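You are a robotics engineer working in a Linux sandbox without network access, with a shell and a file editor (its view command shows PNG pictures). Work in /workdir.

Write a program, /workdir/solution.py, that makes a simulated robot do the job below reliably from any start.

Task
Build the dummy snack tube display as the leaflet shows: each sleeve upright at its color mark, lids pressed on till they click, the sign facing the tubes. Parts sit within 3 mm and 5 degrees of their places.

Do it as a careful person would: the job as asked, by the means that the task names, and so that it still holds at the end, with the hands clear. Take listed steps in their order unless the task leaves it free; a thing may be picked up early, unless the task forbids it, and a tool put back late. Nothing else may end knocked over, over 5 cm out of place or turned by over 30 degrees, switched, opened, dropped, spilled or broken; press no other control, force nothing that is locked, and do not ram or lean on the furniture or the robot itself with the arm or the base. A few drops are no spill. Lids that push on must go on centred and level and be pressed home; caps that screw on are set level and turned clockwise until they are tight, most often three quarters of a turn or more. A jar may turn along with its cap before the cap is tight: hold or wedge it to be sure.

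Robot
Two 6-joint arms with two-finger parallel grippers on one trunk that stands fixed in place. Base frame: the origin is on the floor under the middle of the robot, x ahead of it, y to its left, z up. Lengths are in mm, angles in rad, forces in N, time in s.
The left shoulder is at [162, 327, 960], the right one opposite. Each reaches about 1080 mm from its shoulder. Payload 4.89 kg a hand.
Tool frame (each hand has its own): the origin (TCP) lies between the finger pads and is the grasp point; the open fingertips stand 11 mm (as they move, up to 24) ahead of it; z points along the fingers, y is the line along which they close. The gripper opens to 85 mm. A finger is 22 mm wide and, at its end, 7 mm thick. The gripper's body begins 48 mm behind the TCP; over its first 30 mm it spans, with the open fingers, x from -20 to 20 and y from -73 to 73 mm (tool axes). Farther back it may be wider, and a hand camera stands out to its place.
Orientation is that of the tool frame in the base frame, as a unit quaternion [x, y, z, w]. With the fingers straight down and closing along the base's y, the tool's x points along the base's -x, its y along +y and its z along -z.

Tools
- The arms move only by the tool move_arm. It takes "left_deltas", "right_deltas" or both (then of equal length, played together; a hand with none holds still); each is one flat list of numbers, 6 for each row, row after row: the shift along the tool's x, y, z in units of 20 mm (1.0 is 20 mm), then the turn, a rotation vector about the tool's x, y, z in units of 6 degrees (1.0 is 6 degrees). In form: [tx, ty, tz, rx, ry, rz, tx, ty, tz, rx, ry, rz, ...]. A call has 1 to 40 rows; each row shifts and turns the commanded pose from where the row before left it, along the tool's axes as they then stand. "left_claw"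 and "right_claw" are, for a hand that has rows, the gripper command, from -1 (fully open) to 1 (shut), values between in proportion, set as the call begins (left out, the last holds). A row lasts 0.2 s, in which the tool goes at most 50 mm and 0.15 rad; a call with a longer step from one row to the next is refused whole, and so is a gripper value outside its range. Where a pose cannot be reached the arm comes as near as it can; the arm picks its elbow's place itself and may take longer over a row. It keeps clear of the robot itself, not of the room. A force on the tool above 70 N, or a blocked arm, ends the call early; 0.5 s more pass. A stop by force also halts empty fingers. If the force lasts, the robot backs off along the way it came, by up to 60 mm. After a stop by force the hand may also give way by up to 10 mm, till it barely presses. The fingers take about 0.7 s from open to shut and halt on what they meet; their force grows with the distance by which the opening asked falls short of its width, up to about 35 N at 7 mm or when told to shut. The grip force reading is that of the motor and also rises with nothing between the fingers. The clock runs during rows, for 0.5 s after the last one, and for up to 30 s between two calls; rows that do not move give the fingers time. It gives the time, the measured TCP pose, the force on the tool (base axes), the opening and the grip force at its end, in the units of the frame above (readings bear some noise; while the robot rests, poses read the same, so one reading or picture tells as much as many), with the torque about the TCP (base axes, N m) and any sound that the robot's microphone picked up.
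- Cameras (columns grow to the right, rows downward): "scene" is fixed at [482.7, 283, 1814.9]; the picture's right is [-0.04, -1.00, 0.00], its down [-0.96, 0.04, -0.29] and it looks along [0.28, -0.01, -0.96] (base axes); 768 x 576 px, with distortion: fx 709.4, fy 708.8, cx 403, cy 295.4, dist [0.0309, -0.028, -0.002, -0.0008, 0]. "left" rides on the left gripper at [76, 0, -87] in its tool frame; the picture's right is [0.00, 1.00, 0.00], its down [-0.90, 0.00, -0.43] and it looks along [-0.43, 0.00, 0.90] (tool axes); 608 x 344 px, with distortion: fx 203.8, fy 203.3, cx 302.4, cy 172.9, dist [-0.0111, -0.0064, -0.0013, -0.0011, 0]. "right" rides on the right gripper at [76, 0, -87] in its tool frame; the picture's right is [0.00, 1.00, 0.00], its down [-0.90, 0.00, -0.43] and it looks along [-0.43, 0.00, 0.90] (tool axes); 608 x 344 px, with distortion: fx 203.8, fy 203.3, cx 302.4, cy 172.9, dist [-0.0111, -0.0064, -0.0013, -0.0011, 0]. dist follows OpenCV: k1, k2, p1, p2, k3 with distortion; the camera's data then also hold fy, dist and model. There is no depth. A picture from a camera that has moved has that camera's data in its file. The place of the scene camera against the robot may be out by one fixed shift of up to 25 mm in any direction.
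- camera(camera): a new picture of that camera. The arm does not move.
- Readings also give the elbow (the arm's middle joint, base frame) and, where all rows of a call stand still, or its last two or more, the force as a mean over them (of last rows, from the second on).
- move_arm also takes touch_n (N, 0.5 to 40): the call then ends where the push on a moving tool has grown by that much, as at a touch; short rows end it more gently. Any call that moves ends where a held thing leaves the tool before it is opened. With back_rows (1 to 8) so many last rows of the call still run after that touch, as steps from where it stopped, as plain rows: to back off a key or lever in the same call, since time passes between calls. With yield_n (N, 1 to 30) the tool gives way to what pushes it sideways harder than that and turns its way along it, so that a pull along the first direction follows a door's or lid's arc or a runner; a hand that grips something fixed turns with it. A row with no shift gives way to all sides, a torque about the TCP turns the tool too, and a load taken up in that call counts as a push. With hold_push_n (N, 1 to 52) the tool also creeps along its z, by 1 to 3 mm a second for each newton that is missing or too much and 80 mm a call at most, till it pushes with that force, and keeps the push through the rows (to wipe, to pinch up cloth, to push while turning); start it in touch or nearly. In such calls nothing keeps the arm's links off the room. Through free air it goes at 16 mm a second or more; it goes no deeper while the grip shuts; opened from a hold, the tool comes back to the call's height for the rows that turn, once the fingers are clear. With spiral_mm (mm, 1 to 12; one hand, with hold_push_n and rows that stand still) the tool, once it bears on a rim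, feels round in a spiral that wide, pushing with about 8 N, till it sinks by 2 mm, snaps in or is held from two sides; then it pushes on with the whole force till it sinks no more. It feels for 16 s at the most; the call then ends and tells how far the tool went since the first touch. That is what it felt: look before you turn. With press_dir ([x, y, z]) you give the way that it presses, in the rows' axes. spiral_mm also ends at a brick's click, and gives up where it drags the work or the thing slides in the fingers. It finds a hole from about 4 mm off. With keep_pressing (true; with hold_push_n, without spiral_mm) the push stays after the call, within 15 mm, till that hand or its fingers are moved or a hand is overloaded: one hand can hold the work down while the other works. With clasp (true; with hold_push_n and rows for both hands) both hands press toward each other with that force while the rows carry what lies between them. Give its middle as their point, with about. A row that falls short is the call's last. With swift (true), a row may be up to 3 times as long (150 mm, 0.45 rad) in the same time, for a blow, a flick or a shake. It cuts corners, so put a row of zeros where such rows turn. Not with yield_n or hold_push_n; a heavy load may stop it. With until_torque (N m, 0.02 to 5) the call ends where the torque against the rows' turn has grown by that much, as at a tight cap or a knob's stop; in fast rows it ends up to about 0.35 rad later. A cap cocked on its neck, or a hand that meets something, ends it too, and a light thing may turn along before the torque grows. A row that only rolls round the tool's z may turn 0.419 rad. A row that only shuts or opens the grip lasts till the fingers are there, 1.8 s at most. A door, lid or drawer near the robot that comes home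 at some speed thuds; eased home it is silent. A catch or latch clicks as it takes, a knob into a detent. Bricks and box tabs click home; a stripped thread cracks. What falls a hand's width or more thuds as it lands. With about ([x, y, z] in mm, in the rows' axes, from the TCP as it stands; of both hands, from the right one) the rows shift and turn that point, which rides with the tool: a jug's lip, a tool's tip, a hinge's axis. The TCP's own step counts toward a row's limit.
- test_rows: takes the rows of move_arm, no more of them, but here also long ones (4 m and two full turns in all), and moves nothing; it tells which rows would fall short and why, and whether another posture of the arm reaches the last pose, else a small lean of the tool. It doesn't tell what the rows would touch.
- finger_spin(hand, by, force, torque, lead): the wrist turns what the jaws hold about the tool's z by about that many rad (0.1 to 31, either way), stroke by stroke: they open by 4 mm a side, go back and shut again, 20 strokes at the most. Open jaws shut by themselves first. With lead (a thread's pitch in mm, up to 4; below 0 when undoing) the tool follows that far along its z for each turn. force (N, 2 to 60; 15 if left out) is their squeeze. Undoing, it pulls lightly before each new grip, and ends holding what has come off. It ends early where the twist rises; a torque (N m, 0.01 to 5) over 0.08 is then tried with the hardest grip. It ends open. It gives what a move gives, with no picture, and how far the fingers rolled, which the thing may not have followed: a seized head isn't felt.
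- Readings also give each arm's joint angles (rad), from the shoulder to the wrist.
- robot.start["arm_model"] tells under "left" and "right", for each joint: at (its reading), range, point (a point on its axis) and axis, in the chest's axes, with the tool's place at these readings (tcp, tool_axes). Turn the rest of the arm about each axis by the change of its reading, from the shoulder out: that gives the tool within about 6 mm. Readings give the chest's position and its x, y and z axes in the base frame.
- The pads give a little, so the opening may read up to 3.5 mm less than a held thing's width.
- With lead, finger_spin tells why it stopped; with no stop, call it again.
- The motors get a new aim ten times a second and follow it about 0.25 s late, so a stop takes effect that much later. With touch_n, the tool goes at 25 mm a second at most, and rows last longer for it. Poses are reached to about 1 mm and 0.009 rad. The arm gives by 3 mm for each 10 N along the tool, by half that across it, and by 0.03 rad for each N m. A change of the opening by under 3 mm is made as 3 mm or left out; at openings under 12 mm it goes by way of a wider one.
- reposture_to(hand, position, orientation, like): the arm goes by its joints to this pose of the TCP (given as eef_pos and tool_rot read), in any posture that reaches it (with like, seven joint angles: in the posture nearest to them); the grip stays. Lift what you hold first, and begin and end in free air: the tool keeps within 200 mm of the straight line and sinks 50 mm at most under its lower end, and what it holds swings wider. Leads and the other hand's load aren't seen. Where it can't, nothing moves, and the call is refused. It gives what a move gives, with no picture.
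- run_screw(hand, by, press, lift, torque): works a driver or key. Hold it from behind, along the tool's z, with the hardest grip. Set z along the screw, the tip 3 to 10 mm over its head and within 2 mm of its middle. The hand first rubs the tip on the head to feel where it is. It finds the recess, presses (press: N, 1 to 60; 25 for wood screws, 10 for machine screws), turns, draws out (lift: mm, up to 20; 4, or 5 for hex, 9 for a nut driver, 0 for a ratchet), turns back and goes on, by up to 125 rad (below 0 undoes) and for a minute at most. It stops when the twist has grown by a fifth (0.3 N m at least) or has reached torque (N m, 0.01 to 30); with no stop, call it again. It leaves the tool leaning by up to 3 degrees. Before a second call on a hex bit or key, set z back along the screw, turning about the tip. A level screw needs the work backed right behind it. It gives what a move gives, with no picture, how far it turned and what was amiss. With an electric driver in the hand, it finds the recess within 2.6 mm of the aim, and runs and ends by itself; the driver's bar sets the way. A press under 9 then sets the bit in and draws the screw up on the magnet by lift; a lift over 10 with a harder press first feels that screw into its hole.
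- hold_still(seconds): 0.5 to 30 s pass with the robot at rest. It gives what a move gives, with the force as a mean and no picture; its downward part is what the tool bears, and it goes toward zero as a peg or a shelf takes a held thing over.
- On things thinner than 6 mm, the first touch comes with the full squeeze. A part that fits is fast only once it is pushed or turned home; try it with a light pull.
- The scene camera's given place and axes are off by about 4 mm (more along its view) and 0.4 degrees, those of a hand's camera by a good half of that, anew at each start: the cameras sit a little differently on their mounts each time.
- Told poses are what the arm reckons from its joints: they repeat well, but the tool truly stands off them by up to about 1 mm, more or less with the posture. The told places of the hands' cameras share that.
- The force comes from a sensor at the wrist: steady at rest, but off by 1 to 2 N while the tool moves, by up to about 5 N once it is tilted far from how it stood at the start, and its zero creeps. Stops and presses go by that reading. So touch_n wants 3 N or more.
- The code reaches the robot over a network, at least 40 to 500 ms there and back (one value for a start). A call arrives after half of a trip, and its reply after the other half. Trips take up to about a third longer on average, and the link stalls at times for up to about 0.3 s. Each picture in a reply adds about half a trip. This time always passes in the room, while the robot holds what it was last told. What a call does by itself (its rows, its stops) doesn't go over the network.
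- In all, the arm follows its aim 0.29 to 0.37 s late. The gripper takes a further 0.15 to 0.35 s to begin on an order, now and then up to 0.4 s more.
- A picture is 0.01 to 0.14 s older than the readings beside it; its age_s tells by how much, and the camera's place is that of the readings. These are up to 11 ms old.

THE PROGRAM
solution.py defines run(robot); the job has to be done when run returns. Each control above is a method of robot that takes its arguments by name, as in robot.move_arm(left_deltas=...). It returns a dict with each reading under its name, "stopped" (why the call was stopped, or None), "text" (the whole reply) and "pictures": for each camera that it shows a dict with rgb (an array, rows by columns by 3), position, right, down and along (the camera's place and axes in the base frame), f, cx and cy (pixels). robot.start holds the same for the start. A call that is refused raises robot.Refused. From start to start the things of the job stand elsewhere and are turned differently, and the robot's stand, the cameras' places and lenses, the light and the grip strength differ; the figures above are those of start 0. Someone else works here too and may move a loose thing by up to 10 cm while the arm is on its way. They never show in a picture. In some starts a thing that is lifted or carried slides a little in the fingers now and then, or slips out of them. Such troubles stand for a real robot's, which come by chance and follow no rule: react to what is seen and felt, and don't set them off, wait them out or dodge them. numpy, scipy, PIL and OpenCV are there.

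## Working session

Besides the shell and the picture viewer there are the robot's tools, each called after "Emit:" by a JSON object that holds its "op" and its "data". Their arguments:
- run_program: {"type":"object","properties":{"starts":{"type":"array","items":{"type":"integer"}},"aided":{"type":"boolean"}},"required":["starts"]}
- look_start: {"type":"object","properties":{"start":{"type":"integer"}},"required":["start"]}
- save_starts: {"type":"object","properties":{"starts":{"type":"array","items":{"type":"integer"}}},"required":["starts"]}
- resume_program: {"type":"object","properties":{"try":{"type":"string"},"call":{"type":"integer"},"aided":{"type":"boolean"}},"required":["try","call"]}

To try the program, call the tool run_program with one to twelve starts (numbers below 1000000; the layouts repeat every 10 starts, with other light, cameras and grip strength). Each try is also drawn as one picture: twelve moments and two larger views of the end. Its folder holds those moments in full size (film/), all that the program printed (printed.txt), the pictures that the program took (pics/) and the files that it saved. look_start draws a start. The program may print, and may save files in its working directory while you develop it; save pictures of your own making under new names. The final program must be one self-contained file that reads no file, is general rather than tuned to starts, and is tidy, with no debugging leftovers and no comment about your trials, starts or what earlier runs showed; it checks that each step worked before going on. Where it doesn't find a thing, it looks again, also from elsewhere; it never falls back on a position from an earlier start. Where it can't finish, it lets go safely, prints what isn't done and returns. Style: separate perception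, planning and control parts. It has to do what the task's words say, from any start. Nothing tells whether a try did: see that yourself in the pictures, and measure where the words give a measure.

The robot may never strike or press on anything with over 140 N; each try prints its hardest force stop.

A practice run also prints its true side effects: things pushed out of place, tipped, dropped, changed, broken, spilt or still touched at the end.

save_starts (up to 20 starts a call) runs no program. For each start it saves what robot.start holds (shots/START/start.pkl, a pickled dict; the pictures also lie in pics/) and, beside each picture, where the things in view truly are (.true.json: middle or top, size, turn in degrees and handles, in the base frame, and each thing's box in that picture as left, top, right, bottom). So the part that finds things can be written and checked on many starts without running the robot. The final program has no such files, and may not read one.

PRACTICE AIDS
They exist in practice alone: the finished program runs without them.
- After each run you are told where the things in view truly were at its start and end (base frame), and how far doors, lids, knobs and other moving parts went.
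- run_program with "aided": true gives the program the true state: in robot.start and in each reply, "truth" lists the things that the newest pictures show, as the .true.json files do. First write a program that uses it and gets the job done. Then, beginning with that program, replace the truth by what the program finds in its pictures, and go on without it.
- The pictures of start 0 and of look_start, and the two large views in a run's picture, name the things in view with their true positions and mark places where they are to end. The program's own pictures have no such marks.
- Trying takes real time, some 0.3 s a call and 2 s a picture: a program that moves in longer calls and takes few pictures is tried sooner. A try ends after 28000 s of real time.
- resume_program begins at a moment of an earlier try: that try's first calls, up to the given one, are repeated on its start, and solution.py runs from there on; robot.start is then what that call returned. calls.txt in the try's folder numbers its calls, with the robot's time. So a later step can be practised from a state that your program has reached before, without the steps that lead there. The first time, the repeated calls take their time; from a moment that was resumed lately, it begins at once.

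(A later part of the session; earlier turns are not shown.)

```bash
cd /workdir/dev; cat p4_job.py
```

```text
# ======================================================================================
# The job
# ======================================================================================

ATTEMPTS = 10       # at a step; three times as many at the chores that follow other steps
CHORES = ("getting clear", "examining a part")
CALIBRATION_VIEWS = ((0.0, 0.0, 260), (0.0, 0.25, 215), (0.8, 0.0, 195), (1.6, 0.0, 240), (2.5, 0.0, 205),
                     (0.0, -0.4, 215), (-1.6, -0.4, 215), (-1.6, 0.0, 240))     # yaw, lean, distance
HELPER_VIEWS = ((0.0, 0.3, 280), (1.6, 0.0, 280), (-1.6, 0.0, 280))
HOPS = [np.zeros(3)] * 2 + [radius * heading(angle) for radius, count in ((1.4, 6), (2.8, 8))
                            for angle in np.arange(count) * 2 * np.pi / count]
SIGN_HOPS = (0.0, 0.5, -0.5, 1.0, -1.0, 1.6, -1.6, 2.2, -2.2)      # across the slot
SIGN_BITE = 7.0     # how deep the sign's first corner goes before the rest follows


class Job:
    """Takes the leaflet's steps one by one, checking each.

    The arm that is nearer to the stand does the work; the other helps with what that one can't reach or see.
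    """

    def __init__(self, robot):
        self.rig, self.world = Rig(robot), World()
        self.hand, self.helper = self.rig.hands
        self.grasp = None           # of the held thing
        self.attempt = 0            # how often the present step has been tried before
        self.in_trouble = False
        self.snaps_before = 0       # as the newest part was taken
        self.pressed = set()        # the pockets whose lids are home
        self.sign_home = False
        self.sign_bias = 0.0        # across the slot, against the way that the sign was left leaning

    def other(self, hand):
        return self.helper if hand is self.hand else self.hand

    # ---- moving the empty hands

    def planner(self, hand):
        world, other = self.world, self.other(hand)
        obstacles = world.things() + [Body(other.body)] + [world.held] * (world.holder == other.name)
        return Planner(hand.arm, world, obstacles, self.attempt)

    def travel(self, hand, goal, opening=None, margin=20.0):
        """Takes a hand to a tool frame, over all loose parts. Tells whether there is a way."""
        planner = self.planner(hand)
        balls = np.vstack([hand_balls(width) for width in {hand.opening, hand.opening if opening is None else opening}])
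        way = planner.way(hand.aim, goal, balls, margin, self.world.headroom())
        if way:
            hand.follow(planner.frames_along(way, 38.0), rest=2, opening=opening)
        return bool(way)

    def go(self, hand, goal, opening):
        """The same, if need be more closely past things, or by way of the hand's parking place."""
        if self.travel(hand, goal, opening) or self.travel(hand, goal, opening, 9.0):
            return
        if not (self.travel(hand, hand.arm.parked(), min(opening, hand.opening), 9.0)
                and self.travel(hand, goal, opening, 9.0)):
            raise Trouble("there is no free way")

    def park(self, hand, bearing=PARKING_BEARINGS[0]):
        goal = hand.arm.parked(bearing)
        if np.linalg.norm(goal.p - hand.frame.p) > 20 and hand.name != self.world.holder:
            self.go(hand, goal, 85.0)

    def get_clear(self):
        """After trouble, opens a hand that is down among the things and draws it back."""
        for hand in self.rig.hands:
            gap = self.planner(hand).rate([[hand.frame]], hand_balls(hand.opening))[1][0]
            if gap < 15 and hand.name != self.world.holder:
                hand.grip(min(hand.opening + 14, 85))
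                hand.back_off()
        self.in_trouble = False

    # ---- looking

    def look(self, hand):
        view = View(hand.picture(), self.world.cameras[hand.name])
        view.mask_robot(np.vstack([hand.frame.carry(hand_balls(hand.opening)), self.other(hand).body]))
        return view

    def look_from_above(self):
        view = View(self.rig.picture("scene"), self.world.cameras["scene"])
        view.mask_robot(np.vstack([hand.body for hand in self.rig.hands]))
        return view

    def look_at(self, hand, target, distance, cost=None, margin=25.0):
        """A view of a place from a cheap viewpoint, by default with the hand turned as it is. None if there is none."""
        for farther in (0, 60, 130):
            for tool in self.planner(hand).viewpoints(target, distance + farther, cost or posed_like(hand.yaw), margin):
                if self.travel(hand, tool, margin=margin - 5):
                    return self.look(hand)
        return None

    def views_of_stand(self, hand, poses):
        middle = self.world.stand.frame.p + STAND_HEIGHT * UP
        self.park(self.other(hand))
        ahead, outward = hand.arm.bearing(middle), hand.arm.mirror[1]
        return list(filter(None, (self.look_at(hand, middle, distance, posed_like(ahead + outward * yaw, lean))
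                                  for yaw, lean, distance in poses)))

    def get_bearings(self):
        """Finds the things, and the true places of the cameras against the stand."""
        world = self.world = World()
        for bearing in np.roll(PARKING_BEARINGS, -self.attempt):
            for hand in self.rig.hands:
                self.park(hand, bearing)
            scene = self.look_from_above()
            world.survey(scene)
            if world.stand and world.sign:
                break
        if world.stand is None:
            raise Trouble("the stand is not in sight")
        self.hand, self.helper = sorted(self.rig.hands,
                                        key=lambda hand: np.linalg.norm(hand.arm.mount - world.stand.frame.p))
        self.park(self.helper)
        hand, as_seen = self.hand, world.stand.frame.p
        views = (self.look_at(hand, as_seen, 330, posed_like(hand.arm.bearing(as_seen) + yaw), FAR)
                 for yaw in (0.0, 0.8, -0.8))
        if not any(view and world.measure_stand(view) for view in views):
            raise Trouble("the hand's camera doesn't find the stand")
        world.align_scene(scene, as_seen)
        as_seen, views = world.stand.frame.p, self.views_of_stand(hand, CALIBRATION_VIEWS)
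        if len(views) < 4 or not world.calibrate_hand(hand.name, views):
            raise Trouble("the views of the stand don't agree")
        world.align_scene(scene, as_seen)
        for view in views:
            world.review(view)
            world.survey(view)
        if not world.read_marks(views):
            raise Trouble("the marks can't be read")
        views = self.views_of_stand(self.helper, HELPER_VIEWS)
        if views:
            world.calibrate_hand(self.helper.name, views)

    def views_of_table(self):
        """Looks from above, then with the hands from more and more places."""
        for hand in self.rig.hands:
            self.park(hand, PARKING_BEARINGS[self.attempt % 3])
        yield (scene := self.look_from_above())
        for target, turned in search_targets(self.world, scene):
            for hand in (self.hand, self.helper):
                view = self.look_at(hand, target, 300, posed_like(hand.arm.bearing(target) + turned))
                self.park(self.helper)
                if view:
                    yield view
                    break

    def search(self):
        """Looks for what is unaccounted for. In the end, it makes do with poorer likenesses."""
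        world, views = self.world, []
        for view in self.views_of_table():
            views.append(view)
            world.review(view)
            world.survey(view)
            for part in [part for part in world.loose if not part.sure]:
                self.examine(part)
            if world.is_complete():
                return
        for view in views:
            world.survey(view, FAINT)
        if not world.is_complete():
            world.ruled_out.clear()
            raise Trouble("not all things are found")

    def examine(self, part):
        """Looks at a doubted part from three sides and at a fallen core's end; feels whether a lid is on its back."""
        world = self.world
        place = np.r_[part.centre[:2], world.table_z + 25]
        for hand in (self.hand, self.helper):
            self.park(self.other(hand))
            directions = [heading(hand.arm.bearing(place) + aside) - 1.2 * UP for aside in (0.0, 1.9, -1.9)]
            views = list(filter(None, (self.look_at(hand, place, 260, looking_along(hand.yaw, direction), 30.0)
                                       for direction in directions)))
            if len(views) > 1:
                break
        else:
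            return world.rule_out(part)
        if not world.locate(part, views) or part not in world.loose:
            return
        if part.kind == "core" and not part.upright and not world.check_ends(part, views):
            ways = [side * part.frame.R[:, 2] - 0.7 * UP for side in (-1, 1)]
            views.append(self.look_at(hand, part.centre, 240, looking_along(hand.yaw, *ways), 30.0))
            world.check_ends(part, filter(None, views))
        if part.kind == "lid" and world.stands_free(part):
            tool = plan_press(self.planner(hand), part.frame.to_world(SHAPES["lid"].height * UP))
            if tool and self.feel(hand, tool) < -5:
                part.frame = part.frame @ upside_down(SHAPES["lid"].height)
            hand.shift(35 * UP * bool(tool), step=12.0, rest=2)

    def feel(self, hand, tool, step=3.0):
        """Lowers the shut fingertips till they touch. Returns how far above this tool frame that is."""
        self.go(hand, tool.shifted(30 * UP), 0.0)
        hand.picture()
        if not hand.line(tool.shifted(8 * UP), step=5.0, touch_n=4):
            hand.line(tool.shifted(-8 * UP), step=step, touch_n=4)
        return hand.frame.p[2] - tool.p[2]

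    # ---- handling a round part

    def take(self, hand, move):
        """Grips a part and carries it over its goal."""
        world, part, grasp, color = self.world, move.thing, move.grasp, move.thing.color
        self.go(hand, look_pose(world, move.pick), move.opening)
        if part not in world.review(self.look(hand)) and not (part.sure and self.attempt > 1):
            world.doubt(part)
            raise Trouble(f"the {part.kind} is not where it was")
        ways_in = [move.pick, backed(move.pick, 20), backed(move.pick, 45)]
        spare, gap = self.planner(hand).without(part).rate([ways_in], hand_balls(move.opening))
        if part.color != color or spare[0] < 0 or gap[0] < 2:
            raise Trouble(f"the {part.kind} needs another grasp")
        part.sure = False
        if hand.line(backed(move.pick, 50), move.pick, touch_n=8, rest=1):
            raise Trouble(f"the fingers met something on their way to the {part.kind}")
        if world.measure(self.look(hand), part) is False:
            raise Trouble(f"the {part.kind} is no longer there")
        if np.linalg.norm(move.pick.p - hand.frame.p) > 1.2:
            hand.shift(move.pick.p - hand.frame.p, touch_n=8)
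        if not hand.take_hold(grasp):
            raise Trouble(f"the grip on the {part.kind} failed")
        view = self.look(hand)
        part.frame = part.frame.shifted(-hand.frame.to_local(part.centre)[1] * hand.frame.R[:, 1])
        world.measure(view, part, least_share=0.25)
        part.sure, self.grasp, self.snaps_before = True, grasp, self.rig.snaps
        world.take_up(part, hand.name, hand.frame.inverse() @ part.frame)
        self.carry(hand, move.hover)

    def holding_hand(self):
        return next(hand for hand in self.rig.hands if hand.name == self.world.holder)

    def track_held(self):
        """Brings the held thing's frame up to date with the hand's, and returns it."""
        self.world.held.frame = self.holding_hand().frame @ self.world.grip
        return self.world.held.frame

    def lift(self, hand):
        """The tool's frame once the held thing is clear, and the grasp as it now is."""
        world = self.world
        self.track_held()
        return (lift_pose(hand.arm, hand.aim, clear_height(world, world.held)),
                replace(self.grasp, frame=world.grip.inverse()))

    def carry(self, hand, hover):
        world, planner, (lift, grasp) = self.world, self.planner(hand), self.lift(hand)
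        way = carrying_way(planner, world.held, grasp, lift, hover)
        if way is None:
            raise Trouble(f"there is no way for the {world.held.kind}")
        hand.line(lift, step=7.0)
        hand.follow(planner.frames_along(way, 22.0), rest=2)
        self.track_held()

    def release(self, hand):
        self.world.let_go()
        hand.grip(self.grasp.width + 12)
        hand.back_off()

    def set_down(self, hand):
        """Lowers the held thing till it touches, or till the hand all but does, and lets go.

        How it comes to rest remains to be seen.
        """
        world, thing, balls = self.world, self.world.held, hand.body
        self.track_held()
        lowest = min(thing.surface()[:, 2].min() + 2, (balls[:, 2] - balls[:, 3])[balls[:, 3] > 5].min() - 2)
        hand.shift((world.table_z - lowest) * UP, step=3.0, touch_n=4)
        self.track_held()
        world.doubt(thing)
        self.release(hand)

    def put_aside(self):
        """Sets the held part down on the table, to be taken anew."""
        hand, (lift, grasp) = self.holding_hand(), self.lift(self.holding_hand())
        hover = plan_setting_down(self.planner(hand), self.world.held, grasp, lift)
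        if hover is None:
            raise Trouble("there is no place for it")
        self.carry(hand, hover)
        self.set_down(hand)

    def relocate(self, part):
        """Leaves a part upright, or nearer to that, where the working arm can take it.

        If it is hemmed in, a neighbour is moved away instead, or it is dragged into the open.
        """
        for thing, hand in itertools.product([part] + neighbours(self.world, part), (self.hand, self.helper)):
            self.park(self.other(hand))
            move = plan_relocation(self.planner(hand), thing, self.hand.arm)
            if move:
                self.take(hand, move)
                self.world.measure_held(self.look(hand), hand.frame)
                return self.set_down(hand)
        self.world.doubt(part)
        for hand in (self.hand, self.helper):
            plan = plan_drag(self.planner(hand), part)
            if plan:
                return self.drag(hand, *plan)
        raise Trouble(f"the {part.kind} can't be taken")

    def drag(self, hand, tool, shift):
        if abs(self.feel(hand, tool, 1.0)) < 7:
            hand.wipe(shift, 3.5)
        hand.shift(35 * UP, step=8.0, rest=2)

    def line_up(self, index, offset):
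        """Brings the held part upright and just over its seat."""
        world, hand, part = self.world, self.hand, self.world.held
        shape = SHAPES[part.kind]
        for _ in range(5):
            if not hand.holds(self.grasp.width):
                raise Lost(f"the {part.kind} has left the fingers")
< truncated lines 311-319 >
...g.norm(error[:2]) > 25:
                raise Trouble("the stand has been moved")
            if part.frame.tilt > 0.025:
                level = np.cross(part.frame.R[:, 2], UP)
                hand.line(hand.aim.turned(level, part.frame.p).shifted(error + 5 * UP), step=8.0, rest=2)
            elif np.linalg.norm(error[:2]) > 0.6 or abs(error[2]) > 2.5:
                hand.shift(error, step=6.0, rest=2)
            else:
                hand.aim = hand.aim.shifted(np.r_[error[:2], 0])
                return

    def insert(self, index):
        """Lowers the held part onto its seat, lifting and aiming anew where it lands on a rim."""
        world, hand, part = self.world, self.hand, self.world.held
        drop = SHAPES[part.kind].entry - SHAPES[part.kind].seat

        def height():
            return self.track_held().p[2] - world.seat(index, part.kind)[2]

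        for number, offset in enumerate(HOPS):
            self.line_up(index, offset)
            if part.kind == "sleeve":       # on a rim, it slides in its light grip
                hand.shift(-13 * UP, step=3.0, touch_n=5, rest=1)
                world.measure_held(self.look(hand), hand.frame)
            if part.kind != "sleeve" or height() < drop - 4:
                hand.shift(-(height() + 4) * UP, step=3.0 if drop < 30 else 4.5, touch_n=5)
            if height() > 2.5 and part.kind == "lid" and number:
                hand.shift(-(height() + 6) * UP, step=3.0, touch_n=13)
            if height() < 2.5:
                part.frame = Frame(np.r_[part.frame.p[:2], world.seat(index, part.kind)[2]])
                return
            hand.line(Frame(hand.frame.p + (drop + 4 - height()) * UP, hand.aim.R), step=6.0, rest=2)
        raise Trouble(f"the {part.kind} doesn't go home")

    def add_part(self, kind):
        """Adds one part of a kind to a pocket that lacks it."""
        world, hand = self.world, self.hand
        parts = [part for part in world.loose if part.kind == kind]
        self.park(self.helper)
        for part in parts:
            view = kind == "sleeve" and part.color is None and self.look_at(hand, part.centre, 210)
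            if view:
                world.measure(view, part)
        plan = plan_seating(self.planner(hand), kind)
        if plan is None and not pairings(world, kind):
            for part in parts:
                world.doubt(part)
            raise Trouble("no sleeve shows the colour that is wanted")
        if plan is None:
            return self.relocate(parts[self.attempt % len(parts)])
        index, move = plan
        self.take(hand, move)
        self.insert(index)
        part, part.sure = move.thing, False
        self.release(hand)
        view = self.look(hand)
        world.measure_stand(view, [part])
        if not world.measure_placed(view, part, index):
            raise Trouble(f"the {kind} doesn't sit right")
        world.stack(part, index)

    def press_lid(self, index):
        world, hand = self.world, self.hand
        tool = plan_press(self.planner(hand), world.stacks[index][-1].frame.p + SHAPES["lid"].height * UP)
        if tool is None:
            raise Trouble("the lid can't be reached")
        height = self.feel(hand, tool)
        for force in (30, 40, 50) if abs(height) < 4 else ():
            hand.press_down(force)
            if self.rig.snaps > self.snaps_before or force == 50 and self.attempt > 1:
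                self.pressed.add(index)
                break
        hand.shift(35 * UP, step=12.0, rest=2)
        if index not in self.pressed:
            world.unstack(index)
            raise Trouble("the lid doesn't click home")

    # ---- handling the sign

    def inspect_sign(self, hand):
        """Measures the upright sign from both ends of its front, or as near to that as the arm gets."""
        world, sign, views = self.world, self.world.sign, []
        for aside, across in ((-0.3, 0.6), (0.3, 0.6), (0.0, -0.6)):
            direction = sign.frame.R @ [aside, across, -0.8]
            view = self.look_at(hand, sign.centre, 290, looking_along(hand.yaw, direction), 35.0)
            if view and world.held and not views:
                world.measure_held_sign(view, self.other(hand).frame)
            if view and world.sign_is_in_slot():
                world.register(view, 1.5)
            views += filter(None, [view])
            if len(views) >= 2 and world.measure_sign(views):
                return views
        if world.held is None:
            world.doubt(sign)
        raise Trouble("the sign is not where it was")

    def grip_sign(self, hand, move, views):
        world = self.world
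        self.go(hand, look_pose(world, move.pick), move.opening)
        view = self.look(hand)
        gone = world.held is None and self.attempt < 4 and world.sign_is_gone(view)
        if gone or not world.measure_sign(views + [view]):
            raise Trouble("the sign is not where it was")
        if hand.line(move.pick, touch_n=6, rest=1):
            raise Trouble("the fingers met something on their way to the sign")
        hand.picture()
        hand.shift(move.pick.p - hand.frame.p, rest=1)
        if not hand.take_hold(move.grasp):
            raise Trouble("the grip on the sign failed")
        hand.picture()
        if world.held:
            self.release(self.other(hand))
        self.grasp = move.grasp
        world.take_up(world.sign, hand.name, between_pads(hand.frame.inverse() @ world.sign.frame))

    def fetch_sign(self):
        """Brings the sign over the slot, by way of the helper if the working arm can't reach it."""
        world, hand, helper = self.world, self.hand, self.helper
        self.park(helper)
        if world.held is None and plan_sign(self.planner(hand)) is None:
            self.park(hand)
            views = self.inspect_sign(helper)
            move = plan_handover(self.planner(helper), self.planner(hand))
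            if move is None:
                raise Trouble("the sign can't be taken")
            self.grip_sign(helper, move, views)
            self.carry(helper, move.hover)
        views = self.inspect_sign(hand)
        move = plan_sign(self.planner(hand))
        if move is None:
            raise Trouble("the sign needs another grasp")
        self.grip_sign(hand, move, views)
        self.park(helper)
        self.carry(hand, move.hover)

    def measure_sign_in_hand(self):
        """The holding hand's camera sees the sign only edge-on, so another one sees whether it has slid."""
        world, helper, slot = self.world, self.helper, self.world.slot()
        front, back = (slot.R @ [0, side, -0.7] for side in (1, -1))
        self.track_held()
        view = (self.look_at(helper, slot.p + 70 * UP, 340, looking_along(helper.yaw, front, back), 40.0)
                or self.look_from_above())
        if world.register(view, view.calibration.slack):
            world.measure_held_sign(view, self.hand.frame)

    def line_up_sign(self, corner, across, height=3.0):
        """Brings the sign's near corner over the slot, or beside it."""
        world, hand, sign = self.world, self.hand, self.world.sign
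        for _ in range(3):
            if not hand.holds(self.grasp.width):
                raise Lost("the sign has left the fingers")
            view = self.look(hand)
            self.track_held()
            if not world.measure_stand(view, [sign]):
                raise Trouble("the stand is not where it was")
            slot = world.slot()
            entry = sign_entry(slot, corner, across, height)
            error = entry.to_world(corner) - sign.frame.to_world(corner)
            if np.linalg.norm(error) > 45:
                raise Trouble("the stand has been moved")
            if angle_between(entry, sign.frame) > 0.025:
                hand.line(entry.shifted(6 * UP) @ world.grip.inverse(), step=5.0, rest=2)
            elif abs(error @ slot.R[:, 1]) > 0.4 or np.linalg.norm(error) > 1.5:
                hand.shift(error, step=5.0, rest=2)
            else:
                hand.aim = hand.aim.shifted(error * [1, 1, 0])
                return

    def lower_sign(self, corner, by, step):
        """Lowers the sign till it touches. Returns how high its near corner then seems to be over the stand's top."""
        self.hand.shift(-by * UP, step=step, touch_n=3)
        self.track_held()
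        return self.world.sign_height(corner)

    def find_sign_in_hand(self, corner):
        """Sees how the sign has turned between the pads, and feels on the stand's top how far it has slid down."""
        world, hand = self.world, self.hand
        for _ in range(3):
            self.measure_sign_in_hand()
            height = max(world.sign_height(corner), 3.0)
            self.line_up_sign(corner, SIGN_ASIDE, height)
            sag = self.lower_sign(corner, height + SIGN_SAG, 1.5)
            hand.shift(5 * UP, step=2.5, rest=2)
            if abs(sag) < 2.5:
                return
            world.grip = world.grip.shifted(sag * np.array(hand.down))

    def insert_sign(self):
        """Sets the corner under the hand into the slot, then lets the rest of the edge follow."""
        world, hand, corner = self.world, self.hand, near_corner(self.world.grip.inverse())
        for number, across in enumerate(SIGN_HOPS):
            if number % 3 == 0:
                self.find_sign_in_hand(corner)
            self.line_up_sign(corner, across)
            height = self.lower_sign(corner, 3.0 + SIGN_BITE, 1.0)
            if height < 2.5 - SIGN_BITE:
                break
            hand.shift((3.0 - height) * UP, step=4.0, rest=2)
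        else:
            raise Trouble("the sign doesn't find the slot")
        slot = world.slot()
        hand.picture()
        press = math.copysign(2.0 + min(self.attempt, 3), corner[0])    # on the slot's end, so that the far corner fits
        error = corner + (press, 0, SLOT_DEPTH - SIGN_BITE) - slot.to_local(self.track_held().to_world(corner))
        hand.shift(slot.R @ (error * [1, 0, 1]), step=2.0, touch_n=5)
        tilted = self.track_held()
        level = hand.aim.turned(math.asin(tilted.R[2, 0]) * slot.R[:, 1], tilted.to_world(corner))
        hand.line(level, step=2.0, touch_n=5)
        hand.shift(-0.7 * press * slot.R[:, 0], step=1.0)
        hand.shift(-(SLOT_DEPTH - SIGN_BITE + 3) * UP, step=2.0, touch_n=5)
        hand.picture()
        self.measure_sign_in_hand()
        if not world.sign_is_in_slot():
            raise Trouble("the sign doesn't go down the slot")

    def straddle_sign(self):
        """Brings the open fingers astride the sign in its slot."""
        hand, upright = self.hand, self.world.slot() @ self.grasp.frame
        self.go(hand, backed(upright, 55), SIGN_OPENING)
        hand.picture()
        if hand.line(upright, touch_n=6, rest=1):
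            raise Trouble("the fingers met something on their way to the sign")

    def steady_sign(self):
        hand, slot = self.hand, self.world.slot()
        for across, step in steadying_strokes(slot, hand.frame, hand.grip(STEADYING_OPENING)):
            hand.picture()
            error = across + self.sign_bias - slot.to_local(hand.frame.to_world(PAD))[1]
            hand.shift(error * slot.R[:, 1], step=step, rest=2)
        hand.back_off(50.0)

    def add_sign(self):
        world, hand, sign = self.world, self.hand, self.world.sign
        if world.holder == hand.name:
            self.carry(hand, sign_hover(world.slot(), world.grip.inverse()))
        elif world.held or not world.sign_is_in_slot():
            self.fetch_sign()
        else:
            self.straddle_sign()
        if world.held:
            self.insert_sign()
            world.let_go()
        self.steady_sign()
        self.park(self.helper)
        sign.error = 2.0
        self.inspect_sign(hand)
        if world.sign_is_in_slot():
            self.sign_home = abs(world.sign_lean()) < 2.2
            self.sign_bias = np.clip(self.sign_bias - np.sign(world.sign_lean()), -2, 2)

    def find_sign(self):
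        world = self.world
        world.rest = world.sign = None
        self.search()

    # ---- the whole

    def next_step(self):
        """The name and the action of what is to be done next, or None."""
        world = self.world
        if self.in_trouble:
            return "getting clear", self.get_clear
        if world.marks is None:
            return "finding the stand", self.get_bearings
        if world.held and world.held.kind in SHAPES:
            return f"putting a {world.held.kind} aside", self.put_aside
        if world.held:
            return "setting up the sign", self.add_sign
        for part in world.loose:
            if not part.sure:
                return "examining a part", partial(self.examine, part)
        if not world.is_complete():
            return "finding all things", self.search
        if not world.sign.sure:
            return "finding the sign", self.find_sign
        for part in world.loose:
            if not world.stands_free(part):
                return f"setting a {part.kind} upright", partial(self.relocate, part)
        for index, stack in enumerate(world.stacks):
            if len(stack) == len(SHAPES) and index not in self.pressed:
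                return "pressing a lid", partial(self.press_lid, index)
        for kind in SHAPES:
            if world.open_pockets(kind):
                return f"adding a {kind}", partial(self.add_part, kind)
        return None if self.sign_home else ("setting up the sign", self.add_sign)

    def undone(self):
        """What the display still lacks."""
        lacks = [f"{list(SHAPES)[level]} {index + 1}" for level in range(len(SHAPES))
                 for index, stack in enumerate(self.world.stacks) if len(stack) <= level]
        lacks += [f"the press on lid {index + 1}" for index in range(3) if index not in self.pressed]
        return lacks + ["the sign"] * (not self.sign_home)

    def try_step(self, name, action):
        try:
            action()
        except Trouble as trouble:
            print(f"{name}: {trouble}")
            self.in_trouble = True
            if isinstance(trouble, Lost) and self.world.held:
                self.track_held()
                self.world.doubt(self.world.let_go())

    def run(self):
        attempts = collections.Counter()
        while step := self.next_step():
            key = step[0], len(self.undone())
            self.attempt = attempts[key]
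            attempts[key] += 1
            if self.attempt == ATTEMPTS * (3 if step[0] in CHORES else 1):
                break
            self.try_step(*step)
        if self.world.held:
            self.try_step("letting go", partial(self.set_down, self.holding_hand()))
        for hand in self.rig.hands:
            self.try_step("parking", partial(self.park, hand))
        print(f"Not done: {', '.join(self.undone())}." if self.undone() else "The display is built.")


def run(robot):
    Job(robot).run()
```

```bash
cd /workdir/dev; tar czf ../bak/dev_051.tgz *.py *.sh; cat p2_plan.py | sed -n 1,400p
```

```text
# ======================================================================================
# Planning
# ======================================================================================

FLIP = np.diag([-1.0, 1.0, -1.0])


def tool_frames(poses):
    """Places and axes for rows of (x, y, z, yaw, lean, roll).

    With all angles zero the fingers point down and the hand's camera looks along +x. The lean
    is about the closing line: above zero it lowers the camera, below zero it raises it.
    """
    poses = np.atleast_2d(poses)
    axes = Rotation.from_euler("ZYX", poses[:, 3:] * [1, -1, 1]).as_matrix() @ FLIP
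    return poses[:, :3], axes


def tool_frame(place, yaw, lean=0.0, roll=0.0):
    places, axes = tool_frames(np.r_[place, yaw, lean, roll])
    return Frame(places[0], axes[0])


def tool_pose(frame):
    axes = frame.R @ FLIP
    return np.r_[frame.p, math.atan2(axes[1, 0], axes[0, 0]), math.asin(np.clip(axes[2, 0], -1, 1)),
                 math.atan2(axes[2, 1], axes[2, 2])]


LINK_RADII = np.array([50.0, 66.0, 66.0, 66.0, 50.0, 50.0, 50.0, 75.0])
PARKING_BEARINGS = (0.6, 0.9, 0.1)      # the later ones uncover other parts of the table


class Arm:
    """Kinematics of one arm in its elbow-up posture; the left arm mirrors the right one."""

    def __init__(self, name, start):
        model = start["arm_model"][name]
        point, axis = np.array(model["point"]), np.array(model["axis"])
        across = axis[1]
        wrist = point[6] + axis[6] * ((point[5] - point[6]) @ axis[6])

        def span(a, b):
            return np.linalg.norm(b - a - across * ((b - a) @ across))

        self.name = name
        self.mount = np.array(start["chest position"]) + point[0]
        self.mirror = np.array([1.0, -np.sign(point[0][1]), 1.0])
        self.upper, self.fore = span(point[1], point[3]), span(point[3], point[4])
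        self.longest = self.upper + self.fore - 4.0
        self.offset = abs((wrist - point[0]) @ across)
        self.link = np.linalg.norm(wrist - point[5])
        self.tool = np.linalg.norm(np.array(model["tcp"]) - wrist)
        self.roll_limit = model["range"][6][1]

    def solve(self, places, axes):
        """For each pose: the reach to spare (mm; below zero it fails), the last joint, the links."""
        z, x = axes[:, :, 2] * self.mirror, axes[:, :, 0] * self.mirror
        wrist = (places - self.mount) * self.mirror - self.tool * z
        far = np.maximum(np.hypot(wrist[:, 0], wrist[:, 1]), self.offset + 1)
        swing = np.arctan2(wrist[:, 1], wrist[:, 0]) - np.arcsin(self.offset / far)
        out = np.stack([np.cos(swing), np.sin(swing), 0 * swing], 1)
        across = np.cross(UP, out)
        link = unit(np.cross(z, across))
        knee = wrist - self.link * link
        hinge = knee - self.offset * across
        r, h = (hinge * out).sum(1), hinge[:, 2]
        span = np.hypot(r, h)
        bend = np.arccos(np.clip((span ** 2 + self.upper ** 2 - self.fore ** 2) / (2 * span * self.upper), -1, 1))
        rise = np.arctan2(h, r) + bend
        elbow = self.upper * (np.cos(rise)[:, None] * out + np.sin(rise)[:, None] * UP)
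        roll = np.arctan2(-(np.cross(z, link) * x).sum(1), -(link * x).sum(1))
        spare = np.minimum.reduce([
            self.longest - span, span - 230.0, r - 120.0,
            150 * (self.roll_limit - 0.02 - np.abs(roll)),
            500 * (0.85 - np.abs((z * across).sum(1))),
            500 * (1.3 - np.abs(swing))])
        links = np.stack([wrist + 55 * z, wrist, knee, hinge, 0.75 * hinge + 0.25 * elbow,
                          0.5 * (hinge + elbow), 0.25 * hinge + 0.75 * elbow, elbow], 1)
        return spare, roll, links * self.mirror + self.mount

    def body(self, tool, opening):
        """The arm and its hand as balls in the base frame."""
        links = np.vstack([self.solve(tool.p[None], tool.R[None])[2][0], self.mount])
        along = np.linspace(0, len(links) - 1, 41)
        columns = [np.interp(along, np.arange(len(links)), column) for column in (*links.T, np.r_[LINK_RADII, 70.0])]
        return np.vstack([np.stack(columns, 1), tool.carry(hand_balls(opening))])

    def parked(self, bearing=PARKING_BEARINGS[0]):
        """A tool frame high and near the mount, swung outward by the bearing."""
        return tool_frame(self.mount + 380 * heading(-bearing * self.mirror[1]) + 140 * UP, 0.0)

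    def bearing(self, place):
        return math.atan2(place[1] - self.mount[1], place[0] - self.mount[0])

    def to_polar(self, pose):
        """(distance, bearing, z, yaw, lean, roll) about the mount, the yaw as the wrist can reach it."""
        distance, bearing = math.dist(pose[:2], self.mount[:2]), self.bearing(pose)
        roll = self.solve(*tool_frames(pose))[1][0]
        middle = bearing - self.mirror[1] * roll
        return np.r_[distance, bearing, pose[2], middle + wrap(pose[3] - middle), pose[4:]]

    def from_polar(self, polar):
        poses = np.array(np.atleast_2d(polar), float)
        distance, bearing = poses[:, 0].copy(), poses[:, 1].copy()
        poses[:, 0] = self.mount[0] + distance * np.cos(bearing)
        poses[:, 1] = self.mount[1] + distance * np.sin(bearing)
        return poses


def part_balls(kind):
    """A part as balls in its own frame; the sign with room to slide down."""
    if kind == "sign":
        points = np.r_[grid(np.linspace(-96, 96, 13), [0], (4 - SIGN_SAG, 4)),
                       grid(np.linspace(-96, 96, 7), [0], (35, 70, 105, 140, 176))]
        return np.c_[points, np.full(len(points), 4.0)]
    shape = SHAPES[kind]
    levels = np.linspace(5, shape.height - 5, 4) if shape.height > 40 else [5.0]
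    points = [(shape.radius - 5) * heading(angle) + z * UP for angle in np.arange(10) * np.pi / 5 for z in levels]
    return np.c_[points + [5 * UP], np.full(len(points) + 1, 5.5)]


@dataclass(eq=False)
class Body:
    """Balls (x, y, z, radius) in the base frame that are in an arm's way."""
    balls: np.ndarray

    def surface(self):
        return np.r_[self.balls[:, :3] - self.balls[:, 3:], self.balls[:, :3] + self.balls[:, 3:]]

    def distance(self, points):
        """With some room to spare, as the robot keeps its arms well apart."""
        return (cdist(points, self.balls[:, :3]) - 1.4 * self.balls[:, 3]).min(1) - 5.0


FAR = 45.0          # gaps beyond this are not told apart
YAWS = np.radians(np.arange(0, 360, 10))
CAMERA_AIM = unit(np.array([-0.25, 0.0, 0.97]))     # the middle of what the fingers leave free


def arches(a, b):
    """Ways between two polar poses that go up, across and down; the later ones turn the hand near the mount."""
    for distance, z in itertools.product((None, 520.0, 400.0), max(a[2], b[2]) + np.arange(50, 260, 40)):
        rise, fall = ([end, np.r_[end[:2], z, end[3:]]] + [np.r_[distance, end[1], z, end[3], 0, 0]] * bool(distance)
                      for end in (a, b))
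        yield rise + fall[::-1]


def cheapest_route(points, costs, passable):
    """The points on a route from the first to the second. Only the legs of the likeliest routes are checked."""
    checked = np.zeros(costs.shape, bool)
    for _ in range(300):
        before = dijkstra(costs, indices=1, return_predecessors=True)[1]
        if before[0] < 0:
            break
        route = [0]
        while route[-1] != 1:
            route.append(before[route[-1]])
        for i, j in zip(route, route[1:]):
            if not checked[i, j] and not passable(points[[i, j]]):
                costs[i, j] = costs[j, i] = 0
                break
            checked[i, j] = checked[j, i] = True
        else:
            return list(points[route])
    return None


class Planner:
    """Checks poses and finds ways for one arm among obstacles. From a step's third attempt on, its choices vary."""

    def __init__(self, arm, world, obstacles, attempt=0):
        self.arm, self.world, self.attempt = arm, world, attempt
        self.obstacles = {thing: (thing.surface().min(0), thing.surface().max(0)) for thing in obstacles}
        self.random = np.random.default_rng(attempt)

    def without(self, *things):
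        return Planner(self.arm, self.world, [thing for thing in self.obstacles if thing not in things], self.attempt)

    def alone(self):
        """For where the other arm will be gone by then."""
        return self.without(*(body for body in self.obstacles if isinstance(body, Body)))

    def whim(self, count):
        return np.clip(self.attempt - 1, 0, 3) * self.random.random(count)

    def check(self, places, axes, balls):
        """For each pose: the reach to spare, the least gap to any thing, and each ball's height over the table."""
        spare, _, links = self.arm.solve(places, axes)
        centres = np.concatenate([np.einsum("nij,bj->nbi", axes, balls[:, :3]) + places[:, None], links], 1)
        radii = np.broadcast_to(np.r_[balls[:, 3], LINK_RADII], centres.shape[:2])
        heights = centres[..., 2] - radii - self.world.table_z
        low, high = centres - (radii + FAR)[..., None], centres + (radii + FAR)[..., None]
        least, most = low.min((0, 1)), high.max((0, 1))
        gaps = np.full(radii.shape, FAR)
        for thing, (thing_low, thing_high) in self.obstacles.items():
            if (least < thing_high).all() and (most > thing_low).all():
                near = ((low < thing_high) & (high > thing_low)).all(-1)
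                gaps[near] = np.minimum(gaps[near], thing.distance(centres[near]) - radii[near])
        return spare, gaps.min(1), heights

    def rate(self, choices, balls):
        """For each choice, a list of tool frames: the least reach to spare and the least gap.

        The fingertips may come down to the table.
        """
        frames = list(itertools.chain(*choices))
        spare, gaps, heights = self.check(np.array([f.p for f in frames]), np.array([f.R for f in frames]), balls)
        heights[:, :len(balls)] += 12.0 * (balls[:, 3] <= 4)
        gaps = np.minimum(gaps, heights.min(1))
        return spare.reshape(len(choices), -1).min(1), gaps.reshape(len(choices), -1).min(1)

    def sees(self, eye, target):
        """Whether nothing stands between a place and the surroundings of a target."""
        line = np.linspace(eye, target + 45 * unit(eye - target), 40)
        return all(thing.distance(line).min() > 6 for thing in self.obstacles)

    def _sample(self, corners, step):
        """Poses along polar corners; each corner comes twice, so that the arm does not cut it."""
        pieces = []
        for a, b in zip(corners, corners[1:]):
            change = np.abs(b - a)
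            length = np.linalg.norm([change[0], change[1] * max(a[0], b[0]), change[2]])
            count = max(1, math.ceil(max(length / step, np.linalg.norm(change[3:]) / min(0.125, step / 200))))
            pieces.append(np.linspace(a, b, count + 1))
        return self.arm.from_polar(self._within_reach(np.vstack(pieces)))

    def _within_reach(self, polar):
        """Draws polar poses in toward the mount as far as the arm's length asks."""
        polar = np.array(polar)
        for _ in range(4):
            links = self.arm.solve(*tool_frames(self.arm.from_polar(polar)))[2]
            beyond = np.linalg.norm(links[:, 3] - self.arm.mount, axis=1) - self.arm.longest
            if beyond.max() <= -0.2:
                break
            polar[:, 0] -= np.where(beyond > -0.2, 1.1 * (beyond + 0.5), 0)
        return polar

    def _waypoints(self, a, b, lowest):
        """Polar poses through which a way from a to b may lead."""
        random = np.random.default_rng(self.attempt)
        top = max(a[2], b[2])
        points = []
        for end in (a, b):
            for z in {a[2], b[2], top + 30, top + 70, top + 130, top + 200}:
                points += [np.r_[distance, end[1], z, turned[3:]] for turned in (a, b)
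                           for distance in (end[0], end[0] - 130, 470.0)]
        for share in random.uniform(-0.1, 1.1, 260):
            point = a + share * (b - a)
            point[3:] = (a + np.clip(share + random.normal(0, 0.3), 0, 1) * (b - a))[3:]
            point[:2] += random.normal(0, (90, 0.12))
            point[2] = random.choice([lowest, lowest + 24, random.uniform(lowest, top + 120)])
            point[3] += random.normal(0, 0.25)
            point[4] *= random.choice([1.0, 1.0, 0.5, 0.0])
            points.append(point)
        return self._within_reach(points)

    def way(self, start, goal, balls, margin, floor, keep_low=False):
        """Polar corners of a free way between two tool frames, or None.

        All balls stay the floor's height over the table. With keep_low the way rather leads round
        things than over them, so that a part that slips out has not far to fall.
        """
        a, b = self.arm.to_polar(tool_pose(start)), self.arm.to_polar(tool_pose(goal))
        ends = np.array([start.p, goal.p])
        end_spare, end_gaps, end_heights = self.check(ends, np.array([start.R, goal.R]), balls)
        end_heights = end_heights.min(1)

        def free(poses):
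            places, axes = tool_frames(poses)
            spare, gaps, heights = self.check(places, axes, balls)
            away = np.linalg.norm(places[:, None] - ends, axis=-1)
            return ((spare >= np.minimum(0, (end_spare - 0.5 + 0.1 * away).min(1)))
                    & (gaps >= np.minimum(margin, (end_gaps - 1 + 0.2 * away).min(1)))
                    & (heights.min(1) >= np.minimum(floor, (end_heights - 1 + 0.5 * away).min(1))))

        def passable(corners):
            poses = self._sample(corners, 12.0)
            return free(poses).all() and np.abs(np.diff(self.arm.solve(*tool_frames(poses))[1])).max() < 1

        if not keep_low and passable([a, b]):
            return [a, b]
        lowest = (ends[:, 2] - end_heights).max() + floor + 4
        points = self._waypoints(a, b, lowest)
        points = np.vstack([a, b, points[free(self.arm.from_polar(points))]])

        def lengths(some):
            poses = self.arm.from_polar(some) * [1, 1, 1, 90, 120, 120]
            dearness = 1 + keep_low * np.clip((poses[:, 2] - lowest) / 35, 0, 3)
            return cdist(poses, poses) * (dearness[:, None] + dearness) / 2

        short_legs = cheapest_route(points, lengths(points) ** 2 + 3000, passable)
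        if short_legs:
            points = np.array([a, b] + short_legs[1:-1])
            return cheapest_route(points, lengths(points) + 25, passable) or short_legs
        return next(filter(passable, arches(a, b)), None)

    def frames_along(self, corners, step):
        return [Frame(p, R) for p, R in zip(*tool_frames(self._sample(corners, step)))][1:]

    def viewpoints(self, target, distance, cost, margin):
        """The three cheapest tool frames from which the hand's camera has a free view of a target."""
        angles = grid(YAWS, np.arange(-5, 5) * 0.2, [0])
        axes = tool_frames(np.c_[np.zeros_like(angles), angles])[1]
        places = target - axes @ (HAND_CAMERA.p + distance * CAMERA_AIM)
        spare, gaps, heights = self.check(places, axes, hand_balls(85.0))
        good = np.flatnonzero((spare > 12) & (gaps >= margin) & (heights.min(1) > self.world.headroom()))
        costs = [cost(*angles[i, :2], axes[i] @ CAMERA_AIM) for i in good] + 0.3 * self.whim(len(good))
        tools = (Frame(places[i], axes[i]) for i in good[costs.argsort()])
        return list(itertools.islice((tool for tool in tools if self.sees(tool.to_world(HAND_CAMERA.p), target)), 3))

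    def costs(self, choices, balls, least_gap):
        """What each choice of tool frames costs for being tight or far; infinite where it can't be done."""
        costs = np.full(len(choices), np.inf)
        downward = [i for i, (tool, *_) in enumerate(choices) if tool.R[2, 2] < -0.2 and abs(tool.R[2, 1]) < 0.5]
        if downward:
            spare, gaps = self.rate([choices[i] for i in downward], balls)
            tightness = 2.0 * np.maximum(least_gap + 9 - gaps, 0) + 0.3 * (FAR - gaps) + 0.8 * np.maximum(14 - spare, 0)
            costs[downward] = np.where((spare > 1) & (gaps > least_gap), tightness, np.inf)
        return costs + 12 * self.whim(len(costs))


def posed_like(yaw, lean=0.0):
    """The cost of a viewpoint that should have this yaw and lean."""
    return lambda its_yaw, its_lean, _: abs(wrap(its_yaw - yaw)) + 3 * abs(its_lean - lean)


def looking_along(yaw, *directions):
    """The cost of a viewpoint that should look one of these ways, with the hand not far from this yaw."""
    return lambda its_yaw, its_lean, aim: (np.linalg.norm(aim - unit(np.array(directions)), axis=1).min()
                                           + 0.15 * abs(its_lean) + 0.06 * abs(wrap(its_yaw - yaw)))


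def blind_spots(world, view):
    """The middles of the widest free patches of the table that a view doesn't show."""
    places, things, spots = world.work_area(20.0, 130.0) + 15 * UP, world.things([world.leaflet]), []
    free = np.min([thing.distance(places) for thing in world.things()], axis=0) > 30
    places = places[free & ~view.unhidden(view.frame.to_local(places), view.depth_of(things))]
    while len(places) and len(spots) < 3:
        spots.append(places[(cdist(places, places) < 70).sum(1).argmax()])
        places = places[np.linalg.norm(places - spots[-1], axis=1) > 150]
    return spots


def search_targets(world, scene):
    """Places for a hand's camera to look at, each with a turn of the hand.

    First comes where a thing was last seen, then what is hidden in the scene's view, then the rest of the table.
    """
    middle = world.stand.frame.p
    last = [] if world.last_seen is None else [np.r_[world.last_seen[:2], world.table_z]]
    others = sorted(middle + grid((-110, 130), (-480, -240, 0, 240, 480), [0]),
                    key=lambda place: math.dist(place, (last + [middle])[0]))
    return [*itertools.product(last + blind_spots(world, scene), (0.0, 1.2, -1.2)), *itertools.product(others, [0.0])]


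# ---- moving things

LIFT = 20.0
HOVER = 11.0        # over the height at which a thing meets its place
LEAN_COSTS = {0: 0, -12: 6, 12: 9, -20: 12, 20: 14, -28: 20, 28: 22, -35: 28, 35: 30, -42: 36, 42: 38}
WAYS_TO_LEAVE = {"core": [(0, 0), (20, 0), (90, 0)], "sleeve": [(0, 0), (20, 0), (90, 0)],    # tilt (degrees), height
                 "weight": [(0, 0), (30, 0), (45, 0), (60, 0), (130, 0)],
                 "lid": [(0, 0), (30, 0), (60, 0), (60, 12), (60, 24), (55, 36), (180, 0)]}
DRAG = 42.0
STEEP_LEAN_COSTS = {-50: 40, 50: 41, -58: 43, 58: 44, -65: 46, 65: 47, -72: 49, 72: 50, -80: 52, 80: 53}


@dataclass
class Grasp:
    """The tool's frame in that of a thing, the width that the fingers meet there and their squeeze."""
    frame: Frame
    width: float
    squeeze: float
    cost: float = 0.0


@dataclass
class Move:
    """How one hand takes a thing, and the tool's frame once the thing is over its goal."""
    thing: Thing
    grasp: Grasp
    opening: float
    hover: Frame
    cost: float

    @property
    def pick(self):
        return self.thing.frame @ self.grasp.frame


def backed(tool, distance):
    return tool.shifted(-distance * tool.R[:, 2])


def look_pose(world, pick):
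    """Back from a grasp, and up, until the fingers are over all loose parts."""
    height = world.table_z + world.headroom() + 24
    pose = backed(pick, np.clip((height - pick.p[2]) / max(-pick.R[2, 2], 0.1), 55.0, 170.0))
```

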